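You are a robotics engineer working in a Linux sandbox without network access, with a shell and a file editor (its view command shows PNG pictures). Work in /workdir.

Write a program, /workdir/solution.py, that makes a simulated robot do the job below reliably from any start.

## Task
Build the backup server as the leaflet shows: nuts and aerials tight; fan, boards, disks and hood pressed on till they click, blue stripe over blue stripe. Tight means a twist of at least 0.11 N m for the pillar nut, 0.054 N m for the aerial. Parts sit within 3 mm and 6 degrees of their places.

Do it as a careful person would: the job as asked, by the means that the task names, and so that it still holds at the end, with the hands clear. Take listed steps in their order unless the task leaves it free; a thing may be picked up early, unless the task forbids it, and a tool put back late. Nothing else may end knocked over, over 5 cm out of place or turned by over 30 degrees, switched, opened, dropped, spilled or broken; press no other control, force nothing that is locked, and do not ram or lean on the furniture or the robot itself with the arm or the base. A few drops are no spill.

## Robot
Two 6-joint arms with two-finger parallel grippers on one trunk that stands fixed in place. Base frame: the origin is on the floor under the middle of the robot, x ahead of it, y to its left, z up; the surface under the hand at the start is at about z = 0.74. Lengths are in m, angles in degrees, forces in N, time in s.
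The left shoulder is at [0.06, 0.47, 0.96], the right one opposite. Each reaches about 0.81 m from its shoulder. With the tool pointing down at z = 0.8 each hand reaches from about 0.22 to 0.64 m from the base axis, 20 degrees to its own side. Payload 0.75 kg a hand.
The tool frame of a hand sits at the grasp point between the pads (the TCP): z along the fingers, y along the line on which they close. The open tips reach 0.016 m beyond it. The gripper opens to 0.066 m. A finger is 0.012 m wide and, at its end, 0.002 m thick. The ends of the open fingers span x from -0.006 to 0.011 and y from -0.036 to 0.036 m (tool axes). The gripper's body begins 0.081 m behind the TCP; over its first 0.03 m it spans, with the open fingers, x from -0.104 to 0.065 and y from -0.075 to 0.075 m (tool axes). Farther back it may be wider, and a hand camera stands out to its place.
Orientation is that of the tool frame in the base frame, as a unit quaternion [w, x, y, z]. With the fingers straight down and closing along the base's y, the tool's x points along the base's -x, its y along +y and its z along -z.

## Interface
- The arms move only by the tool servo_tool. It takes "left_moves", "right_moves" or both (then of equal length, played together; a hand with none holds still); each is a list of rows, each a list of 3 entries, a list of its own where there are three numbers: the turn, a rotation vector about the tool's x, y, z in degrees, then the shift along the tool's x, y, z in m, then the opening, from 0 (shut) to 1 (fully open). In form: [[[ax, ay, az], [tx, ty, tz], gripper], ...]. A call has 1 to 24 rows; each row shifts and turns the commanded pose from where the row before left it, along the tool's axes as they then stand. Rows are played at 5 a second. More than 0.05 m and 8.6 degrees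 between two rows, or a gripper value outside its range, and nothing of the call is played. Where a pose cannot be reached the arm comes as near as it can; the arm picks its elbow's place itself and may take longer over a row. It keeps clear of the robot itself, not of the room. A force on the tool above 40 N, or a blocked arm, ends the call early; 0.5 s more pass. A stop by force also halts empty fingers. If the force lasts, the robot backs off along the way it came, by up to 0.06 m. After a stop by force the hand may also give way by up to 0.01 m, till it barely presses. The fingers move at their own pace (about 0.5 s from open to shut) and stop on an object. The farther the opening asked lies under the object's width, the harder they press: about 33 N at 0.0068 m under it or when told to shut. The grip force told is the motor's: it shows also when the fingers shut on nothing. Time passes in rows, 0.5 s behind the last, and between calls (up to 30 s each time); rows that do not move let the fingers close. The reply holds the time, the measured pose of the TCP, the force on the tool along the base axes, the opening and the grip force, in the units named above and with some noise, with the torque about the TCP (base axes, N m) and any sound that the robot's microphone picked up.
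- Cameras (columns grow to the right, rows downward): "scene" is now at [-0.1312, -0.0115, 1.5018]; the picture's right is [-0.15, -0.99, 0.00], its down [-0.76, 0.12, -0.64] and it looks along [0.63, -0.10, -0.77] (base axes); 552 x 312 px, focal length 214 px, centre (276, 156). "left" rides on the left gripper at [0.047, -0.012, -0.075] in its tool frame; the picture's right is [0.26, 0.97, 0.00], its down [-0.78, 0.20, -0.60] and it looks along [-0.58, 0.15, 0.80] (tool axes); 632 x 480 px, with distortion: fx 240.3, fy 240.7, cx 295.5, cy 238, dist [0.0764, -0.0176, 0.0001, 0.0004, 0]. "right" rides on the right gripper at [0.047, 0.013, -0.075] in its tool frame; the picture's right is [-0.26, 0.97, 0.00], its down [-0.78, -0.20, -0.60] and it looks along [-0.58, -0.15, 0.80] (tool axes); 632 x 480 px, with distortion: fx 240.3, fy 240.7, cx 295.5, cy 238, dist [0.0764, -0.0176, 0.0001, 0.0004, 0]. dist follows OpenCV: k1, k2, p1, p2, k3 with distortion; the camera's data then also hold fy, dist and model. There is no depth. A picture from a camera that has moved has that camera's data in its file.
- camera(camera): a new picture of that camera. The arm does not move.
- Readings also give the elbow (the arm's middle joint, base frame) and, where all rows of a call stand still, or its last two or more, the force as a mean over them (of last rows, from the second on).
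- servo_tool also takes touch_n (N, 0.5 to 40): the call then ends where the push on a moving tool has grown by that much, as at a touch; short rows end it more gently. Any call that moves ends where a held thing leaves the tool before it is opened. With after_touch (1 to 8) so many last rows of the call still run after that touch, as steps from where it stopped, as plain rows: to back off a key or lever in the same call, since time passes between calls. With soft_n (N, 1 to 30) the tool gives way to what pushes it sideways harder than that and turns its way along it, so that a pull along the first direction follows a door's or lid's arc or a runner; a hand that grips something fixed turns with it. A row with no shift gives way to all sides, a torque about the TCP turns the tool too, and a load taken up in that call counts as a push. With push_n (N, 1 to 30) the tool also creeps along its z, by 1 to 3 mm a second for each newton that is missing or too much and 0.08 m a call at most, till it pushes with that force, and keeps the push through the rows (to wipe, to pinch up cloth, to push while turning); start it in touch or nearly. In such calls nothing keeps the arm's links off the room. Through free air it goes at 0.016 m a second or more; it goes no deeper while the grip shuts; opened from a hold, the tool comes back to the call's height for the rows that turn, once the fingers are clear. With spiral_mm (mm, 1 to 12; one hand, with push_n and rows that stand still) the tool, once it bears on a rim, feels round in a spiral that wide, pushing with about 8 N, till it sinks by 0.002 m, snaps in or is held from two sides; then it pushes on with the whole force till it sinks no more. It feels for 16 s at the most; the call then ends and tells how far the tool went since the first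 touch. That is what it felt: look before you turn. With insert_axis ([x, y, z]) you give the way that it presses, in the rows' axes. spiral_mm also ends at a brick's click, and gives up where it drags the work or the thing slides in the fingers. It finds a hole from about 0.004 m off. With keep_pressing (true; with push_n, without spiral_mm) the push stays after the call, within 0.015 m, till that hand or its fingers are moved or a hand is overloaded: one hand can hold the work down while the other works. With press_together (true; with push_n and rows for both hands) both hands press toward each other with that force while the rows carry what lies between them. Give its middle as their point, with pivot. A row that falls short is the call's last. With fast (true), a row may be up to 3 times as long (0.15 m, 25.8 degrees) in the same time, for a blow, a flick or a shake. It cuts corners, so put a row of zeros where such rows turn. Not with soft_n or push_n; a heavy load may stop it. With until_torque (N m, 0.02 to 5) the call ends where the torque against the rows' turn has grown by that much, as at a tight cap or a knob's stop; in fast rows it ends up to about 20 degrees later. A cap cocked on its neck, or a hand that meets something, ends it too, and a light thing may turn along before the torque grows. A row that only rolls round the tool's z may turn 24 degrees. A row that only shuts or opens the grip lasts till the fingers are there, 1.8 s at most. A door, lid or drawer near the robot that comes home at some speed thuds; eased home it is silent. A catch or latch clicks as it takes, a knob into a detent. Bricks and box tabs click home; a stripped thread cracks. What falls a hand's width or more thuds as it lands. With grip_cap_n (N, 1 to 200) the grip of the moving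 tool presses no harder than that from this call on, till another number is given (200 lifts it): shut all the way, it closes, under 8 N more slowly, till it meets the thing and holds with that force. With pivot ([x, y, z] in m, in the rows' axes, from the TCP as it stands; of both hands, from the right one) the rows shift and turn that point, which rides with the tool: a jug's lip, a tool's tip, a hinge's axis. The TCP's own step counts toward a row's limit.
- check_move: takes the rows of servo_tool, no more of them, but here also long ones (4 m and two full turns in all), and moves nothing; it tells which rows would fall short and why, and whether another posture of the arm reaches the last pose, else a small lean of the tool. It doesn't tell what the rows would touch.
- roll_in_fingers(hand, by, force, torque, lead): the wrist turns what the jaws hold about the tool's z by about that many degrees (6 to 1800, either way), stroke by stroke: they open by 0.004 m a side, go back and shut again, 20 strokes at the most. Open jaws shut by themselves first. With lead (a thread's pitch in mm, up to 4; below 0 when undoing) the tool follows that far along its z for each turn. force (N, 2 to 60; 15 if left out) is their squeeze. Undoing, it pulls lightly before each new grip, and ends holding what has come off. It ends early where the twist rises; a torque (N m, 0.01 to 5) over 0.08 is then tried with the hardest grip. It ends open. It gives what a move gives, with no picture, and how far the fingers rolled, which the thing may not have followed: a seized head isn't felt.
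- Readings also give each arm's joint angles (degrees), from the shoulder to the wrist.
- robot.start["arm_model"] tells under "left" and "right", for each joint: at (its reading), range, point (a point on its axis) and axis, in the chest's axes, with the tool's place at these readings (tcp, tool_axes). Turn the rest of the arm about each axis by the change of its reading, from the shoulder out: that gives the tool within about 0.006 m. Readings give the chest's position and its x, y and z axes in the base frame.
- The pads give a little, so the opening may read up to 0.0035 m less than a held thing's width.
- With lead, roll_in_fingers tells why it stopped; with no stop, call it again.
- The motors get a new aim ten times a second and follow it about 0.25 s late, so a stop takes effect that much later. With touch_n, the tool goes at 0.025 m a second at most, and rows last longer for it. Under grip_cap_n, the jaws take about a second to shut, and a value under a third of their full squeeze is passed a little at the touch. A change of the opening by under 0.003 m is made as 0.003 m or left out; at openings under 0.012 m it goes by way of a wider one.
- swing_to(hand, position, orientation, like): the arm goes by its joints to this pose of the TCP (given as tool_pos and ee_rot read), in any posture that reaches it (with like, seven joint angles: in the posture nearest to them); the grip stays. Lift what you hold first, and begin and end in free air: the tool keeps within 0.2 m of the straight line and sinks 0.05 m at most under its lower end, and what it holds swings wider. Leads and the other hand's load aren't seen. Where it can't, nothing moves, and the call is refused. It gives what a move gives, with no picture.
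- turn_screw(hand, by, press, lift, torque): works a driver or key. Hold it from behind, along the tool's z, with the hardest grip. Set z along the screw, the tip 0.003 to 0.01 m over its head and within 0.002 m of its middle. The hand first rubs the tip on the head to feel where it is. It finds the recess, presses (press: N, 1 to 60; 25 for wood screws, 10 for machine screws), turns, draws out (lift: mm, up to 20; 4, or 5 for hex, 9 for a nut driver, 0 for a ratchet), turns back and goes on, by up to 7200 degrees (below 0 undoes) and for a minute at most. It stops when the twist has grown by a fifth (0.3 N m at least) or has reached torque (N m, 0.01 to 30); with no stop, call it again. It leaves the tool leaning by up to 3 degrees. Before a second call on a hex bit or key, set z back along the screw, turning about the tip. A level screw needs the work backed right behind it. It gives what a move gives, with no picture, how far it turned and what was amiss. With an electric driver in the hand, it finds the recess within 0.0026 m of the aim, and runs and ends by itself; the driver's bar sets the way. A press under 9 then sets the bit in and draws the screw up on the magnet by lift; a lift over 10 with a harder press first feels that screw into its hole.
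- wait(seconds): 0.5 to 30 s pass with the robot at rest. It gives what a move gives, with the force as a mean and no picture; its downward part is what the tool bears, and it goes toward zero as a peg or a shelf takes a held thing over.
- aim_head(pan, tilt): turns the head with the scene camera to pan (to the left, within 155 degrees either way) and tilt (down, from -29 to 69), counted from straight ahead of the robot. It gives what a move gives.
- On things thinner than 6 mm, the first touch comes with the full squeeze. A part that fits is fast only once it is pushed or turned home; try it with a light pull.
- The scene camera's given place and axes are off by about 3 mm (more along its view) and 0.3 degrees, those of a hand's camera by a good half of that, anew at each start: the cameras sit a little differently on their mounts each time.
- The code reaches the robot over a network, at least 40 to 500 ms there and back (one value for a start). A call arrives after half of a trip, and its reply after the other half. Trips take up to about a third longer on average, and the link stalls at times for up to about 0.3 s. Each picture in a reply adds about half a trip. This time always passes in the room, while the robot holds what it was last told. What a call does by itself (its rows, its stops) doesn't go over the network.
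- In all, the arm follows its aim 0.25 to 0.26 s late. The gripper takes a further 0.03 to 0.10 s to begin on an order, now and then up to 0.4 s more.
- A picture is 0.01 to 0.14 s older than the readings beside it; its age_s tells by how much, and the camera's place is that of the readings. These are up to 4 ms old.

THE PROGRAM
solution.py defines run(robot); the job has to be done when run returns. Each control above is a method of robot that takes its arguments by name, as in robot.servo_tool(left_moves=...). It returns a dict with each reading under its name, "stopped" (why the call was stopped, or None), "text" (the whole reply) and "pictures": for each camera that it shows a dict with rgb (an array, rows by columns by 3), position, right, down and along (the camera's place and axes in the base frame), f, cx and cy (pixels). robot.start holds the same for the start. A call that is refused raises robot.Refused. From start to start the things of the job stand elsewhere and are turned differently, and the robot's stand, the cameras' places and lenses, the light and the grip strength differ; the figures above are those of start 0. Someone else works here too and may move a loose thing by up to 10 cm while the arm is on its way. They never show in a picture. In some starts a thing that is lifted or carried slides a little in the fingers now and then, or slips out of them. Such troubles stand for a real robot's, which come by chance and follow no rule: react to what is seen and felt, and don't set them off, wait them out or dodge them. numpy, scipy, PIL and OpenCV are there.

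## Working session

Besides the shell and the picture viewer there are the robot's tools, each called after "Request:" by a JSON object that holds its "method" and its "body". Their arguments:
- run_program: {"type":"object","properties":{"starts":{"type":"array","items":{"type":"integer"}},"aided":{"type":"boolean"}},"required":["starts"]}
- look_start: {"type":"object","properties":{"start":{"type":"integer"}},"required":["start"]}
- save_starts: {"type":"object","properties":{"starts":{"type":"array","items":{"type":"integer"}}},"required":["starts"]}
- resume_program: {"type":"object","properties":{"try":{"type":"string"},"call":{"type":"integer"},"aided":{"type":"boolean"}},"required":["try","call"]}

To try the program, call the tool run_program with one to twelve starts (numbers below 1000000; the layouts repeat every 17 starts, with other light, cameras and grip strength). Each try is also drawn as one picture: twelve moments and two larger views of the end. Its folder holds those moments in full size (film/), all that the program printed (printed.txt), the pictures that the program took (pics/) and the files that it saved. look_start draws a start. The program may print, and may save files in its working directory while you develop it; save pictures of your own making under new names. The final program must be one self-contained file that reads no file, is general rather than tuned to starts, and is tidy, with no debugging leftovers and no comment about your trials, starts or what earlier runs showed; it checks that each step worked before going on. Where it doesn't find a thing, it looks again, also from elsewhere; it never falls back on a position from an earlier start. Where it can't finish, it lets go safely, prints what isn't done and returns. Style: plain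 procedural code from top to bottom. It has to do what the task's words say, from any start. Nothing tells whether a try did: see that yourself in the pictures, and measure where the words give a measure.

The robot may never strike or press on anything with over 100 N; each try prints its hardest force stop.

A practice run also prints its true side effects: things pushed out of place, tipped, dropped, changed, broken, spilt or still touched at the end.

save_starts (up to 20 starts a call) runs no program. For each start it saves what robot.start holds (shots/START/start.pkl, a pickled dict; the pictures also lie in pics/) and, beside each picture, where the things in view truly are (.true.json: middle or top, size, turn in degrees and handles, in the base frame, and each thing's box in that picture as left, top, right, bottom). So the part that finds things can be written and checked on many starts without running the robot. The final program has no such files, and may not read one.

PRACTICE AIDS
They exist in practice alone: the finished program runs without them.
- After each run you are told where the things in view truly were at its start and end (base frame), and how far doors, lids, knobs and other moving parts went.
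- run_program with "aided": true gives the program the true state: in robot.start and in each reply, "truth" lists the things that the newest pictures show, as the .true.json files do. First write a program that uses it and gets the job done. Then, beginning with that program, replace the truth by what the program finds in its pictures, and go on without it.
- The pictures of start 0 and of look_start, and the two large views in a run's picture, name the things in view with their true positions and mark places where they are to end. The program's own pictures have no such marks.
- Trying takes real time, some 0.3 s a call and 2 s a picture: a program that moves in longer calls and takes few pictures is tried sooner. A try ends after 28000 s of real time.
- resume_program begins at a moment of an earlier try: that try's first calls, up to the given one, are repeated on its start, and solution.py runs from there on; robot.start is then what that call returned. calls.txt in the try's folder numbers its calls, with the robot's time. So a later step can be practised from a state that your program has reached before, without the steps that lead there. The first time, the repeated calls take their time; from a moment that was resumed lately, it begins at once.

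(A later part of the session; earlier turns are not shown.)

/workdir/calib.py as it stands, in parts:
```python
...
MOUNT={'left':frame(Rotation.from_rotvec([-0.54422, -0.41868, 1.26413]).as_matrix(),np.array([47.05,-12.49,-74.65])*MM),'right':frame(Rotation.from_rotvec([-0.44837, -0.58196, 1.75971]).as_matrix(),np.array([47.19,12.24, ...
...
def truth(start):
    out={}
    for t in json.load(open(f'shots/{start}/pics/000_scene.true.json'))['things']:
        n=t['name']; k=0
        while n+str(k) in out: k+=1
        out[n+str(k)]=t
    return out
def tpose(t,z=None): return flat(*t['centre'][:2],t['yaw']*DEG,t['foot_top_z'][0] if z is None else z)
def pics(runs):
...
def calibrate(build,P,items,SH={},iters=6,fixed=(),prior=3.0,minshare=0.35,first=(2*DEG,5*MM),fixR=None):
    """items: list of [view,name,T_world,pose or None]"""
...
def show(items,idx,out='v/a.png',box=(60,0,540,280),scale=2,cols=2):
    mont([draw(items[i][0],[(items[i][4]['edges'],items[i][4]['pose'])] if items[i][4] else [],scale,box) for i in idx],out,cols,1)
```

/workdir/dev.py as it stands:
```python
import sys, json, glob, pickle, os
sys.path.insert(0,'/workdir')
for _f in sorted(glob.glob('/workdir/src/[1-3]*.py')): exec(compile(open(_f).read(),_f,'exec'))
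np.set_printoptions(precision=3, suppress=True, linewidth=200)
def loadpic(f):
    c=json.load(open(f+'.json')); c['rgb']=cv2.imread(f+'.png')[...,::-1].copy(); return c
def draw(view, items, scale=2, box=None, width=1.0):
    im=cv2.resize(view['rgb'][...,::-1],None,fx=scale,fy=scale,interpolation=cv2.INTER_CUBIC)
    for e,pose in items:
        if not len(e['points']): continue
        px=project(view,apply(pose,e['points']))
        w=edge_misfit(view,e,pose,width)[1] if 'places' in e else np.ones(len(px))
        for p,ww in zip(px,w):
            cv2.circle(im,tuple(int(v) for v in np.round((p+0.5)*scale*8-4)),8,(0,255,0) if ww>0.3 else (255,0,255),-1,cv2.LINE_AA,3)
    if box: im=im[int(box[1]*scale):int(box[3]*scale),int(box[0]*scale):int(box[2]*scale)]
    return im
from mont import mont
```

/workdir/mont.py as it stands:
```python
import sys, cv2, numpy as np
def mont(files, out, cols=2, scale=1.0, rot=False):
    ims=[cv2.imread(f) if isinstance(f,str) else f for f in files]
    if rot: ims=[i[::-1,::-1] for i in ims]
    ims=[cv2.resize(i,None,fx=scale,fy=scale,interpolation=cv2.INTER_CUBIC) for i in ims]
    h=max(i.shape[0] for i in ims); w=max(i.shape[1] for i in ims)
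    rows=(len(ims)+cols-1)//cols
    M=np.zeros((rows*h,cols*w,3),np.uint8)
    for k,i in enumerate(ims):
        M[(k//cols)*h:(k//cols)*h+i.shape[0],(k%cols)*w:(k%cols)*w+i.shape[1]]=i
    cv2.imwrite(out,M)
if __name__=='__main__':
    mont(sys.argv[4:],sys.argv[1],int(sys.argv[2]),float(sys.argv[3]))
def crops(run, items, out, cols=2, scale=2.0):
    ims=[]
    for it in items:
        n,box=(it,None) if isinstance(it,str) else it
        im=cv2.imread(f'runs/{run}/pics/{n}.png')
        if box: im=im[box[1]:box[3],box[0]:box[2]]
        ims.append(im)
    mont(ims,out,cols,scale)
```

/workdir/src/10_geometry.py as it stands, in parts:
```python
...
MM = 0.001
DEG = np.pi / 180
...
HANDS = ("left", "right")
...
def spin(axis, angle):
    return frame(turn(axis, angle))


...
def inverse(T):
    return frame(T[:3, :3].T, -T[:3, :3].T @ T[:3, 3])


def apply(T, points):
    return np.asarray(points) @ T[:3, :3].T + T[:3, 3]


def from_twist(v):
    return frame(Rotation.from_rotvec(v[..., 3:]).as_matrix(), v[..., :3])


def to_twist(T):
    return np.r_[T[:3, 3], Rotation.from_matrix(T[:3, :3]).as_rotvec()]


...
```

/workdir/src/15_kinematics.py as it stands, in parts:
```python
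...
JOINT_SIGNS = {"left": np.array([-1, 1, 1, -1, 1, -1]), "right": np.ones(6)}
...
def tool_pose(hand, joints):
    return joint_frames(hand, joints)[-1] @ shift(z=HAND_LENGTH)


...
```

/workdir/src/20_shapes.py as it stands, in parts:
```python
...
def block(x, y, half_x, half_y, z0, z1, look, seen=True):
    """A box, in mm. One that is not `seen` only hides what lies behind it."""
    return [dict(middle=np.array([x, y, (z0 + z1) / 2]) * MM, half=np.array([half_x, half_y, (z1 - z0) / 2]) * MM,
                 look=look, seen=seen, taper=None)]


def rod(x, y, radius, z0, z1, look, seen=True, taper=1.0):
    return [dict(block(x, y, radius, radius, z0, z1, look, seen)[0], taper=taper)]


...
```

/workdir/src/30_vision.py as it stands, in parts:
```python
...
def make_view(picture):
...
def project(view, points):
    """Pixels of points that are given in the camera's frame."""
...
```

View /workdir/v/a.png

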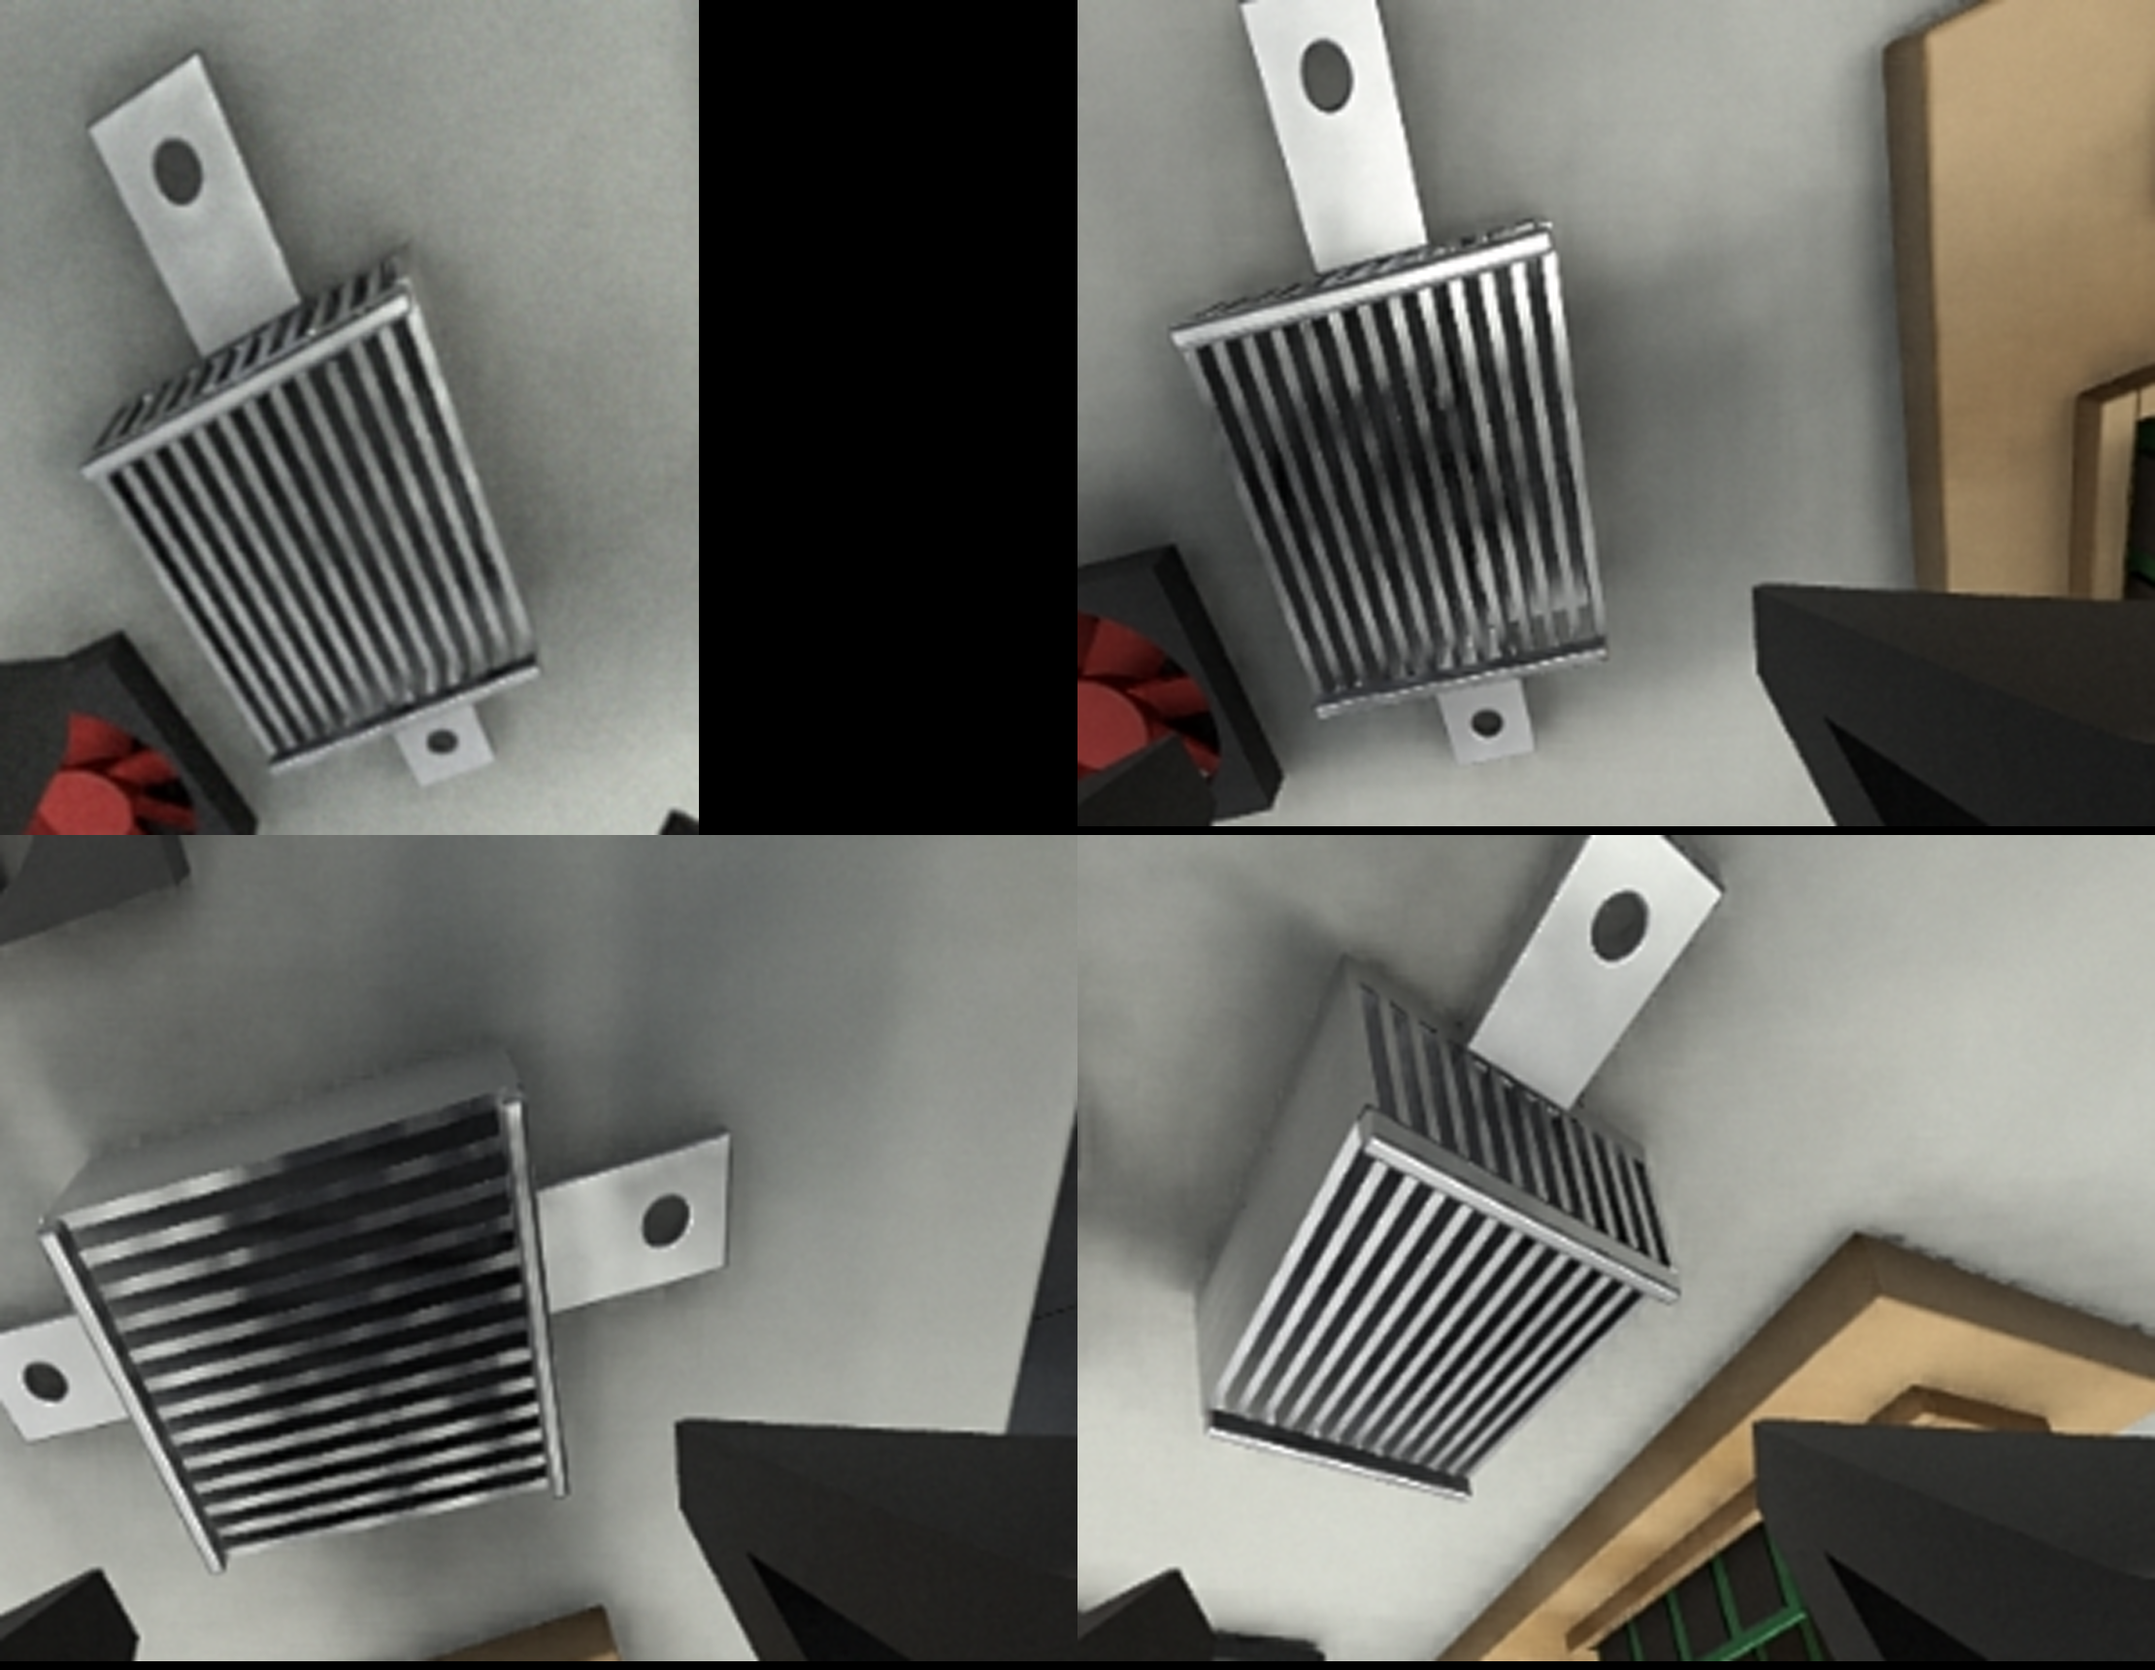

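```bash
cd /workdir && cat > c_pts.py <<'E'
from calib import *
from scipy.optimize import least_squares
V=pics(['005_start0']); tr=truth(0)
f=2220/2184
def pix(k,x,y):
    ox,oy,b,s={27:(0,0,(200,0),4),18:(1110,0,(180,0),3.7),19:(0,860,(180,0),3.7),20:(1110,860,(180,0),3.7)}[k]
    return np.array([(x*f-ox+.5)/s-.5+b[0],(y*f-oy+.5)/s-.5+b[1]])
# (kind, sx, sy)
obs={27:[('t',-1,1,90,128),('t',1,1,202,53),('h',0,1,180,174),('l',-1,1,82,472),('l',1,1,412,296),('l',-1,-1,276,779),('l',1,-1,546,683),('h',0,-1,448,751),('t',-1,-1,429,795),('t',1,-1,501,770)],
18:[('h',0,1,1344,76),('l',-1,1,1186,337),('l',1,1,1570,234),('l',-1,-1,1337,726),('l',1,-1,1628,666),('h',0,-1,1507,732),('t',-1,-1,1479,774),('t',1,-1,1556,762)],
19:[('t',-1,1,739,1146),('t',1,1,736,1281),('h',0,1,675,1236),('l',-1,1,527,1117),('l',1,1,576,1513),('l',-1,-1,42,1248),('l',1,-1,217,1594),('h',0,-1,46,1399),('t',1,-1,30,1459)],
20:[('t',1,1,1747,904),('h',0,1,1641,937),('l',-1,1,1393,1149),('l',1,1,1702,1310),('l',-1,-1,1225,1452),('l',1,-1,1486,1519),('b',-1,1,1366,968)]}
T=tpose(tr['heat sink0'])
def pt(k,i,j,p):
    return np.array({'t':(i*p[0],j*52,p[1]),'h':(0,j*p[2],p[1]),'l':(i*p[3],j*p[4],26),'b':(i*23,j*23,0)}[k])*MM
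def res(x,flip):
    r=[]
    for n,(k,o) in enumerate(obs.items()):
        P=inverse(V[k]['cam'])@T@spin(Z,np.pi*flip[n])@from_twist(x[5+6*n:11+6*n])
        r+=[project(V[k],apply(P,pt(a,i,j,x)))-pix(k,u,v) for a,i,j,u,v in o]
    return np.r_[np.ravel(r),x[5:]*3]
import itertools
x0=np.r_[8,3,44,23,24,np.zeros(24)]
fl=min(itertools.product((0,1),repeat=4),key=lambda f:np.abs(res(x0,f)).sum())
s=least_squares(res,x0,args=(fl,)); print(fl,s.x[:5],np.abs(s.fun).max(),s.x[5:].reshape(4,6))
from c_models import sink
P=dict(by=23,bx=23,fz=22,ft=0.8,ly=s.x[4]-1,lt=1,tw=s.x[0],t1=s.x[1],hy=s.x[2],hr=3)
items=[[V[k],'heat sink0',T@spin(Z,np.pi*fl[n]),inverse(V[k]['cam'])@T@spin(Z,np.pi*fl[n])@from_twist(s.x[5+6*n:11+6*n])] for n,k in enumerate(obs)]
calibrate(sink,P,items,iters=8,minshare=0.15); show(items,range(4),box=(150,0,490,240),scale=2.6)
E
cat > c_models.py <<'E'
from dev import *
def sink(p):
    s =block(0,0,p['bx'],p['by'],0,p['fz']-0.3,'fins')
    for x in np.linspace(-1,1,13): s+=block(x*(p['bx']-p['ft']),0,p['ft'],p['by'],p['fz']-0.3,p['fz'],'steel')
    for j in(-1,1):
        s+=block(0,j*p['ly'],23,p['lt'],p['fz'],26,'steel')
        s+=block(0,j*(52+p['by'])/2,p['tw'],(52-p['by'])/2,p['t1']-0.3,p['t1'],'steel')
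        s+=rod(0,j*p['hy'],p['hr'],p['t1'],p['t1']+0.05,'grey')
    return s
E
python3 c_pts.py
```

```text
(1, 1, 1, 1) [ 7.6581  3.741  44.0893 22.6173 25.4203] 3.7571468518603552 [[-0.014  -0.0027 -0.0012 -0.0385  0.0185 -0.0312]
 [-0.0049 -0.001   0.0008  0.0133  0.0012  0.0416]
 [-0.0022 -0.0053  0.0001  0.0029  0.0038  0.0383]
 [-0.0071 -0.0058 -0.002  -0.0131  0.0182  0.0102]]
0 4 / 4 share 0.783 step 0.58
1 4 / 4 share 0.809 step 0.49
2 4 / 4 share 0.805 step 0.11
3 4 / 4 share 0.802 step 0.28
4 4 / 4 share 0.81 step 0.06
5 4 / 4 share 0.812 step 0.02
6 4 / 4 share 0.813 step 0.06
7 4 / 4 share 0.81 step 0.05
{'by': 24.11, 'bx': 23.34, 'fz': 22.43, 'ft': 0.81, 'ly': np.float64(24.79), 'lt': 0.75, 'tw': np.float64(7.73), 't1': np.float64(3.97), 'hy': np.float64(44.35), 'hr': 3.0}
loose {}
```

View /workdir/v/a.png

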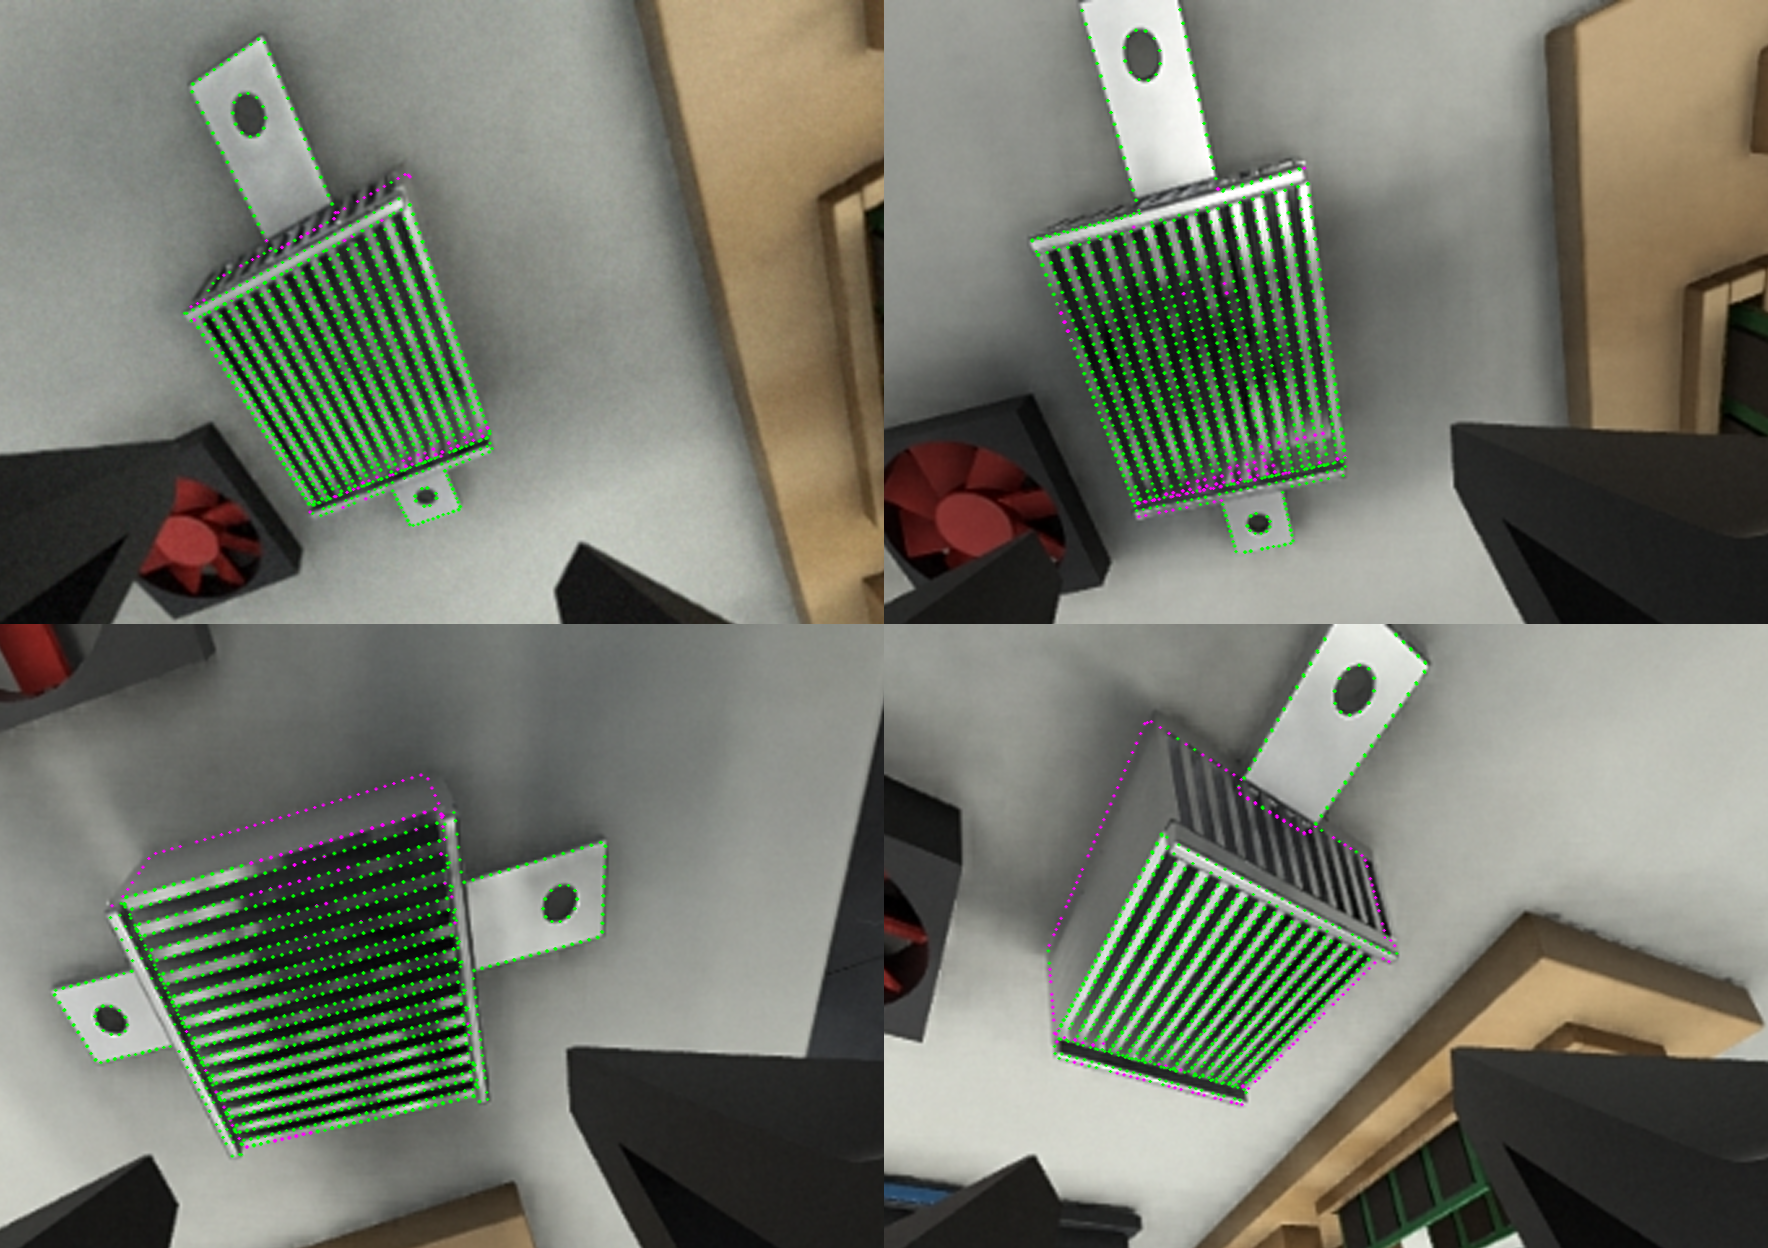

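```bash
cd /workdir && cat > /tmp/z.py <<'E'
import sys; sys.path.insert(0,'/workdir')
from calib import *
V=pics(['005_start0'])
def crop(k,b,s): return cv2.resize(V[k]['rgb'][b[1]:b[3],b[0]:b[2],::-1],None,fx=s,fy=s,interpolation=cv2.INTER_CUBIC)
mont([crop(k,(50,0,500,270),2) for k in (6,7,8,9,10,11)],'v/a.png',2)
E
python3 /tmp/z.py
```

```text
(no output)
```

View /workdir/v/a.png

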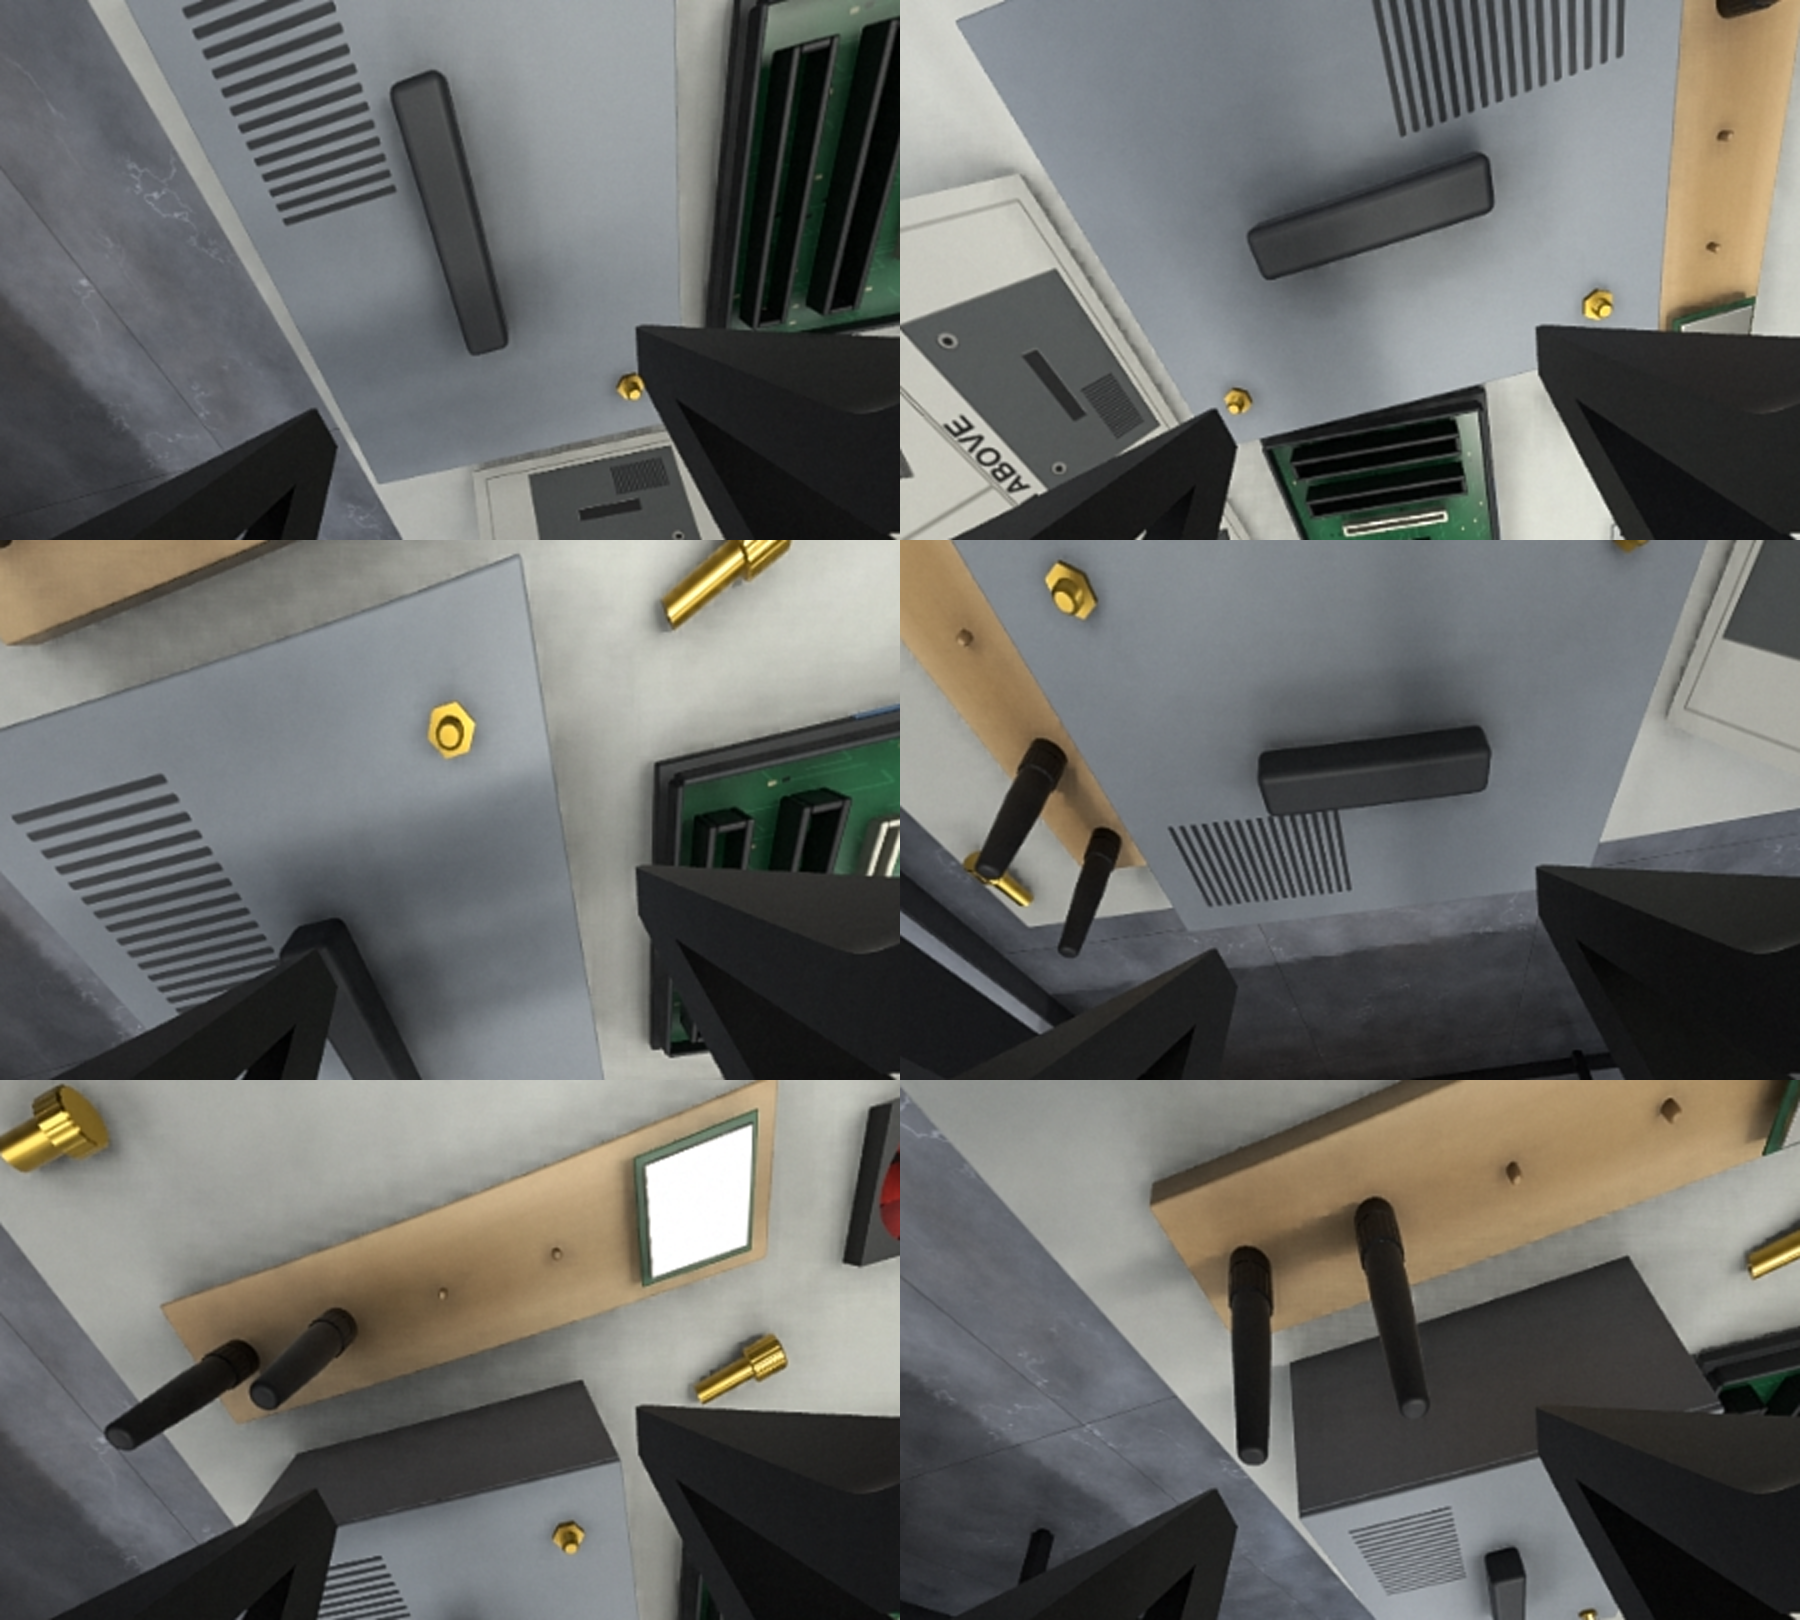

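```bash
cd /workdir && cat >> c_models.py <<'E'
def hood(p):
    s=block(0,0,98.5,73.5,0,p['h'],'hood')+block(0,0,p['ha'],p['hb'],p['h'],p['h']+p['hz'],'grey')
    for i in(-1,1): s+=rod(i*p['sx'],p['sy'],p['xr'],p['h'],p['h']+p['xh'],'brass')+rod(i*p['sx'],p['sy'],p['sr'],p['h']+p['xh'],p['h']+p['sh'],'brass')
    for k in range(16): s+=block(p['v0']+k*(p['v1']-p['v0'])/15,p['vy'],p['va'],p['vb'],p['h'],p['h']+0.05,'grey')
    return s
def nut(p): return rod(0,0,p['r0'],0,p['l'],'brass')+rod(0,0,p['r1'],p['l'],34,'brass')
E
cat > c_pts2.py <<'E'
from calib import *
from scipy.optimize import least_squares
V=pics(['005_start0']); tr=truth(0)
def pix(k,x,y): return np.array([(x%900+.5)/2-.5+50,(y%540+.5)/2-.5])
obs={6:[('c',1,-1,379,484),('v',1,0,286,222),('v',1,1,394,189),('s',1,0,629,386),('s',1,1,634,393),('h',-1,-1,388,85),('h',-1,1,443,66),('h',1,1,509,346),('h',1,-1,472,357)],
7:[('c',1,-1,957,20),('s',1,0,1238,401),('s',1,1,1238,407),('s',-1,0,1598,304),('s',-1,1,1601,309),('v',1,1,1403,134),('v',0,1,1619,54),('h',1,1,1268,282),('h',-1,1,1495,210)],
8:[('c',-1,1,520,556),('s',-1,0,451,729),('s',-1,1,450,733),('v',0,0,14,819),('v',0,1,164,778)],
9:[('c',-1,-1,1187,930),('s',-1,0,1071,590),('s',-1,1,1067,600),('v',0,1,1172,827),('v',0,0,1211,906),('v',1,0,1349,888),('h',-1,-1,1268,817),('h',1,-1,1487,793)],
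10:[('b',-1,1,584,1381),('c',-1,1,621,1461),('b',-1,-1,298,1454),('s',-1,0,568,1537),('s',-1,1,570,1546),('v',0,1,382,1558)],
11:[('b',-1,1,1628,1258),('b',-1,-1,1290,1362),('c',-1,-1,1301,1514),('v',0,1,1452,1509),('v',0,0,1350,1532),('v',1,1,1466,1577),('v',1,0,1387,1594)]}
T=tpose(tr['server hood0'])
def pt(k,i,j,p):
    h,sx,sy,sh,v0,v1,y0,y1,ha,hb=p[:10]
    return np.array({'c':(i*98.5,j*73.5,h),'b':(i*98.5,j*73.5,0),'s':(i*sx,sy,h+(sh if j>0 else 2)),'v':(v1 if i>0 else v0,y1 if j>0 else y0,h),'h':(i*ha,j*hb,103)}[k])*MM
def res(x):
    r=[]
    for n,(k,o) in enumerate(obs.items()):
        P=inverse(V[k]['cam'])@T@from_twist(x[10+6*n:16+6*n])
        r+=[project(V[k],apply(P,pt(a,i,j,x)))-pix(k,u,v) for a,i,j,u,v in o]
    return np.r_[np.ravel(r),x[10:]*30]
x0=np.r_[82,75,52,9,-78,-5,-58,-18,38,7,np.zeros(36)]
s=least_squares(res,x0); print(s.x[:10],np.abs(s.fun).max(),s.x[10:].reshape(6,6))
from c_models import hood
h,sx,sy,sh,v0,v1,y0,y1,ha,hb=map(float,s.x[:10])
P=dict(h=h,ha=ha,hb=hb,hz=103-h,sx=sx,sy=sy,xr=6,xh=2,sr=2.7,sh=sh,v0=v0,v1=v1,vy=(y0+y1)/2,va=1,vb=(y1-y0)/2)
items=[[V[k],'server hood0',T,inverse(V[k]['cam'])@T@from_twist(s.x[10+6*n:16+6*n])] for n,k in enumerate(obs)]
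calibrate(hood,P,items,iters=8,minshare=0.15); show(items,range(6),box=(50,0,500,270),scale=1.4,cols=3)
E
python3 c_pts2.py
```

```text
[ 85.946   74.856   51.8025   7.9429 -81.3194 -16.1661 -59.3041 -18.6286  39.5033   7.5918] 1.2725993580601482 [[-0.0022 -0.0015  0.0016  0.0104  0.0105  0.0319]
 [ 0.0019  0.001   0.0003  0.0132  0.0034  0.0354]
 [ 0.0009 -0.0042  0.0001 -0.0155 -0.0012  0.0284]
 [-0.0069  0.0012  0.0001  0.0138  0.0244  0.031 ]
 [ 0.0005  0.0002 -0.0006  0.0018  0.0033  0.0278]
 [-0.0007 -0.0054 -0.0019 -0.0263 -0.0035  0.0112]]
0 6 / 6 share 0.769 step 0.8
1 6 / 6 share 0.819 step 0.17
2 6 / 6 share 0.821 step 0.1
3 6 / 6 share 0.821 step 0.21
4 6 / 6 share 0.824 step 0.15
5 6 / 6 share 0.823 step 0.09
6 6 / 6 share 0.823 step 0.06
7 6 / 6 share 0.822 step 0.04
{'h': 85.74, 'ha': 39.31, 'hb': 7.02, 'hz': 17.56, 'sx': 75.31, 'sy': 51.92, 'xr': 5.19, 'xh': 1.01, 'sr': 2.85, 'sh': 8.39, 'v0': -81.65, 'v1': -16.58, 'vy': -38.44, 'va': 1.09, 'vb': 20.74}
loose {'h': 0.27, 'xh': 0.28, 'sh': 0.35}
```

View /workdir/v/a.png

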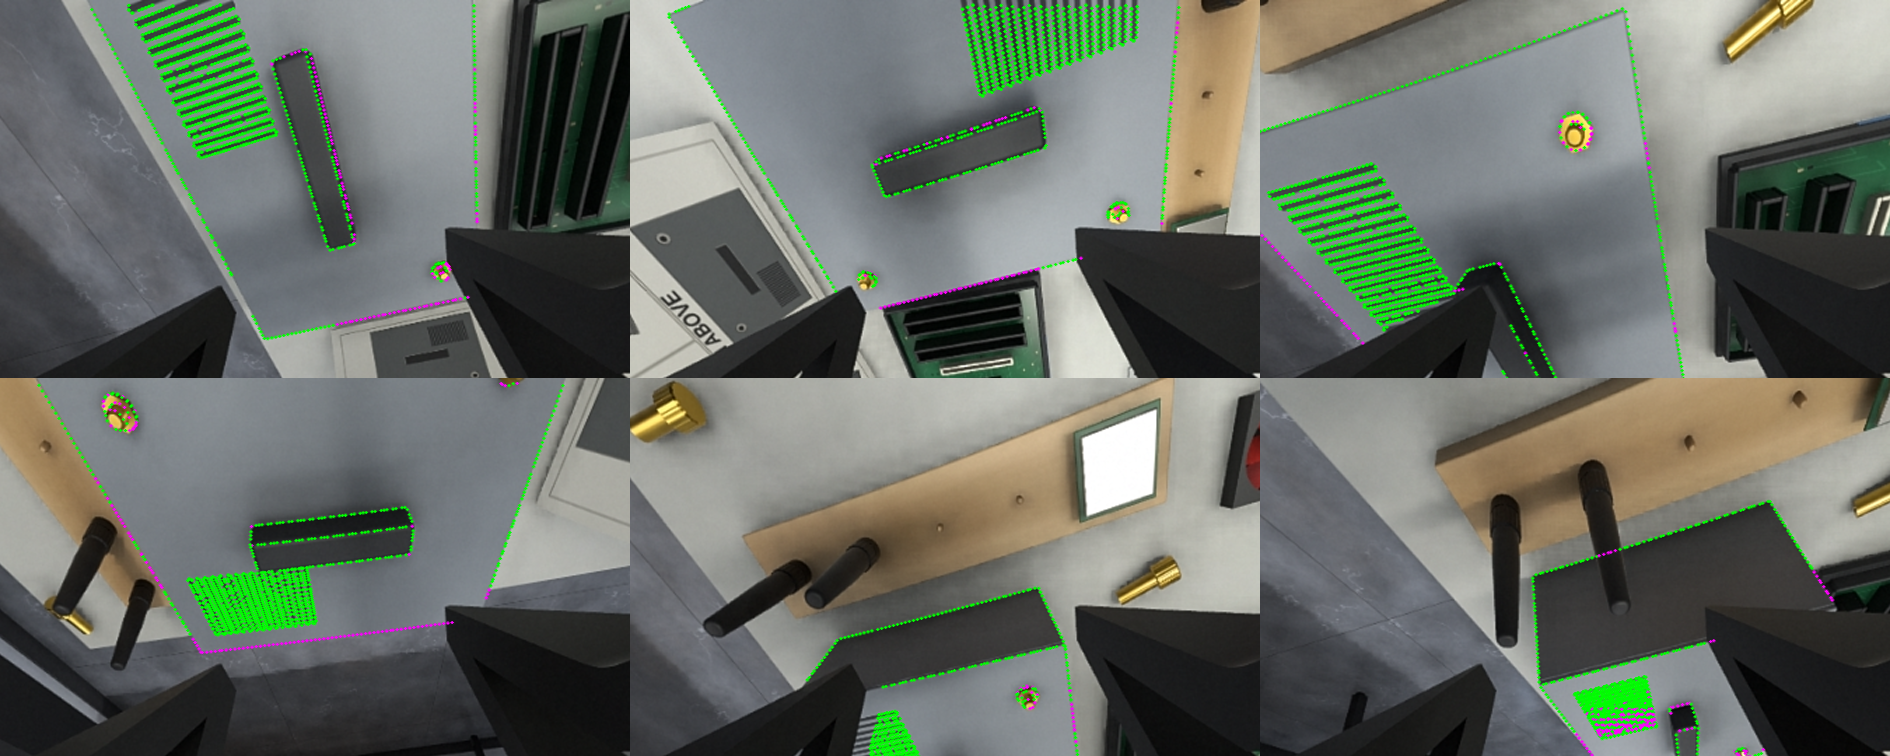

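```bash
cd /workdir && cat > /tmp/m.py <<'E'
import sys; sys.path.insert(0,'/workdir')
from calib import *
for h in HANDS:
    o=[]
    for s in range(37):
        st=pickle.load(open(f'shots/{s}/start.pkl','rb'))
        q=np.delete(st[h+'_joint angles'],2)*DEG*JOINT_SIGNS[h]
        v=make_view(st['pictures'][h])
        o.append(to_twist(inverse(MOUNT[h])@inverse(tool_pose(h,q))@v['told'])/np.array([MM]*3+[DEG]*3))
    print(h,np.mean(o,0),np.std(o,0))
print(st.keys()); print({k:v for k,v in st['pictures']['left'].items() if k!='rgb'})
print([ (round(pickle.load(open(f'shots/{s}/start.pkl','rb'))['left_width'],4)) for s in range(20)])
E
python3 /tmp/m.py; tail -25 c_case2.py; cat fing1.py | head -60
```

```text
left [-0.1257  0.0517  0.0362 -0.0247  0.0138 -0.038 ] [0.3431 0.3946 0.3533 0.0528 0.0754 0.0557]
right [ 0.0971  0.0073  0.1545 -0.0602 -0.0432  0.0338] [0.7884 0.6144 0.4892 0.043  0.0625 0.054 ]
dict_keys(['stopped', 'text', 'clock', 'left_tool_pos', 'left_ee_rot', 'left_wrist_force', 'left_wrist_torque', 'left_width', 'left_grasp_force', 'left_joint angles', 'left_elbow', 'right_tool_pos', 'right_ee_rot', 'right_wrist_force', 'right_wrist_torque', 'right_width', 'right_grasp_force', 'right_joint angles', 'right_elbow', 'chest position', 'chest axes', 'head pan, tilt', 'pictures', 'arm_model'])
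{'position': array([0.3441, 0.2903, 1.1414]), 'right': array([-0.2555,  0.9667,  0.0139]), 'down': array([0.7873, 0.1997, 0.5833]), 'along': array([ 0.5611,  0.16  , -0.8121]), 'f': 240.3, 'cx': 295.5, 'cy': 238.0, 'fy': 240.7, 'dist': array([ 0.0764, -0.0176,  0.0001,  0.0004,  0.    ]), 'model': 'radial', 'age_s': 0.046}
[0.0659, 0.0659, 0.066, 0.066, 0.066, 0.066, 0.0659, 0.0661, 0.066, 0.066, 0.0659, 0.0659, 0.066, 0.0659, 0.0659, 0.0661, 0.066, 0.0661, 0.0659, 0.0659]
from calib import *
from models_p import *
P={'base_z': 6.78, 'wall_a': 94.58, 'wall_b': 69.6, 'wall_t': 2.05, 'wall_z': 18.52, 'pcb_z': 9.4, 'st_x': 0, 'str_a': 29.44, 'str_0': 2.88, 'str_1': 7.54, 'g_x': -32.98, 'g_y': -0.04, 'so_a': 22.27, 'g_z': 14.0, 'g_a': 15.18, 'gu_z': 17.0, 'st_b': 44.1, 'hex_z': 18.89, 'st_r': 2, 'st_z': 29.91, 'm0_x': -79.16, 'm1_x': 13.12, 'm_y': -0.04, 'm_a': 4.78, 'm_b': 37.72, 'm_t': 2.46, 'm_z': 16.54, 'w_x': -68.09, 'w_y': -55.17, 'w_a': 17.77, 'w_b': 4.73, 'w_t': 2.37, 'w_z': 16.58, 'b0_x': 45.15, 'b1_x': 77.16, 'b_y': -0.09, 'b_a': 7.87, 'b_b': 53.22, 'b_t': 2.65, 'b_z': 26.54}
V=pics(['005_start0','006_start6','006_start10'])
V=[v for k,v in enumerate(V) if k>29 or k<6]
items=[[v,'server case0',tpose(truth(v['start'])['server case0']),None] for v in V]
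calibrate(case,P,items,iters=3,minshare=0.35,fixed=('st_r','st_x','gu_z'))
pickle.dump([(dict((k,i[0][k]) for k in ('h','run','read','cmd','told')),i[2],i[3],i[4]['told'] if i[4] else None) for i in items],open('casefits.pkl','wb'))
from dev import *
from base_explore import reading
from scipy.optimize import least_squares
def segs(p):
    xa,xb,zt,xc,xd,yd,y0,yc=p
    A=np.array([xa,y0,zt]);B=np.array([xb,y0,zt]);C=np.array([xc,yc,-45]);D=np.array([xd,yd,-45])
    return [(A,B,np.linspace(.25,.75,5)),(B,C,np.linspace(.04,.85,30)),(A,D,np.linspace(.04,.45,30))]
def pts(p,w):
    if isinstance(w,list): return [np.vstack(a) for a in zip(*[pts(p,x) for x in w])]
    P=[];S=[]
    for s in (-1,1):
        for k,(a,b,f) in enumerate(segs(p)):
            q=(a+np.outer(f,b-a)+[0,w*500,0])*[1,s,1]*MM; P.append(q); S.append(np.tile(unit(b-a)*[1,s,1]*MM*s*(1,1,-1)[k],(len(f),1)))
    return np.vstack(P),np.vstack(S)
p=np.array([8,-1.2,15.5,-21,22,25,0.,5.])
data=[];mounts={'left':[],'right':[]}
for s in range(37):
    d=pickle.load(open(f'shots/{s}/start.pkl','rb'))
    for h in HANDS:
        v=make_view(d['pictures'][h]); C=inverse(reading(d,h))@v['told']; mounts[h].append(C)
        data.append([v,h,d[h+'_width'],np.zeros(6),s])
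MOUNT={}
for h in HANDS:
    M=np.mean(mounts[h],0); M[:3,:3]=Rotation.from_matrix(M[:3,:3]).as_matrix(); MOUNT[h]=M
    print(h,M[:3,3]*1000,Rotation.from_matrix(M[:3,:3]).as_rotvec().round(5).tolist(),np.std(mounts[h],0)[:3,3]*1000)
print([(round(d[0]['focal'][0],1),*d[0]['centre'],d[0]['dist'][0]) for d in data[:12:2]])
for run in ('006_start6','006_start10'):
    L=pickle.load(open(f'runs/{run}/log.pkl','rb'))
    for h in HANDS:
        ls=[l for l in L if l[0]==h and l[1][h+'_width']>0.03]
        data.append([[make_view(l[2]['pictures'][h]) for l in ls],h,[l[1][h+'_width'] for l in ls],np.zeros(6),run])
_fe=find_edges
def find_edges(v,e,pose,r):
    if not isinstance(v,list): return _fe(v,e,pose,r)
    n=len(e['points'])//len(v); es=[{k:e[k][i*n:(i+1)*n] for k in e} for i in range(len(v))]
    for vv,ee in zip(v,es): _fe(vv,ee,pose,r)
    for k in es[0]: e[k]=np.concatenate([x[k] for x in es])
_em=edge_misfit
def edge_misfit(v,e,pose,w): return _em(v[0] if isinstance(v,list) else v,e,pose,w)
for it in range(8):
    E=[]
    for d in data:
        v,h,w,x,s=d; P,S=pts(p,w)
        e=dict(points=P,steps=S,change=np.tile([100.,100,100],(len(P),1)),signed=np.zeros(len(P),bool))
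        pose=inverse(MOUNT[h]@from_twist(x)); find_edges(v,e,pose,[20,20,20,20,10,4,3,3][it]); 
        for wd in ([12,8,6,4] if it<4 else [1,1]):
            pose=inverse(MOUNT[h]@from_twist(x))
            g,wt,J=edge_misfit(v,e,pose,wd); J=-J@adjoint(inverse(pose))
            L=np.diag(1/np.r_[[1.7*MM]*3,[0.2*DEG]*3]**2)
            x=x+np.linalg.solve(J.T@(J*wt[:,None])+L,J.T@(wt*g)-L@x)
        d[3]=x;E.append(e)
    H=np.diag([1e-1]*8);b=np.zeros(8); rs=[]
    for d,e in zip(data,E):
        v,h,w,x,s=d; pose=inverse(MOUNT[h]@from_twist(x)); g,wt,J0=edge_misfit(v,e,pose,[12,8,6,4,2,1,1,1][it]); J=-J0@adjoint(inverse(pose))
        Jp=np.stack([((pts(p+dp*1e-3,w)[0]-pts(p,w)[0])*1e3*J0[:,:3]).sum(1) for dp in np.eye(8)],1)
        A=J.T@(J*wt[:,None])+L; B=J.T@(Jp*wt[:,None]); bx=J.T@(wt*g)-L@x
        H+=Jp.T@(Jp*wt[:,None])-B.T@np.linalg.solve(A,B); b+=Jp.T@(wt*g)-B.T@np.linalg.solve(A,bx)
        d.append((A,B,bx)); rs.append((np.sqrt((wt*g*g).sum()/wt.sum()),wt.mean()))
    H[6,6]+=0
    dp=np.linalg.solve(H,b); p=p+dp
```

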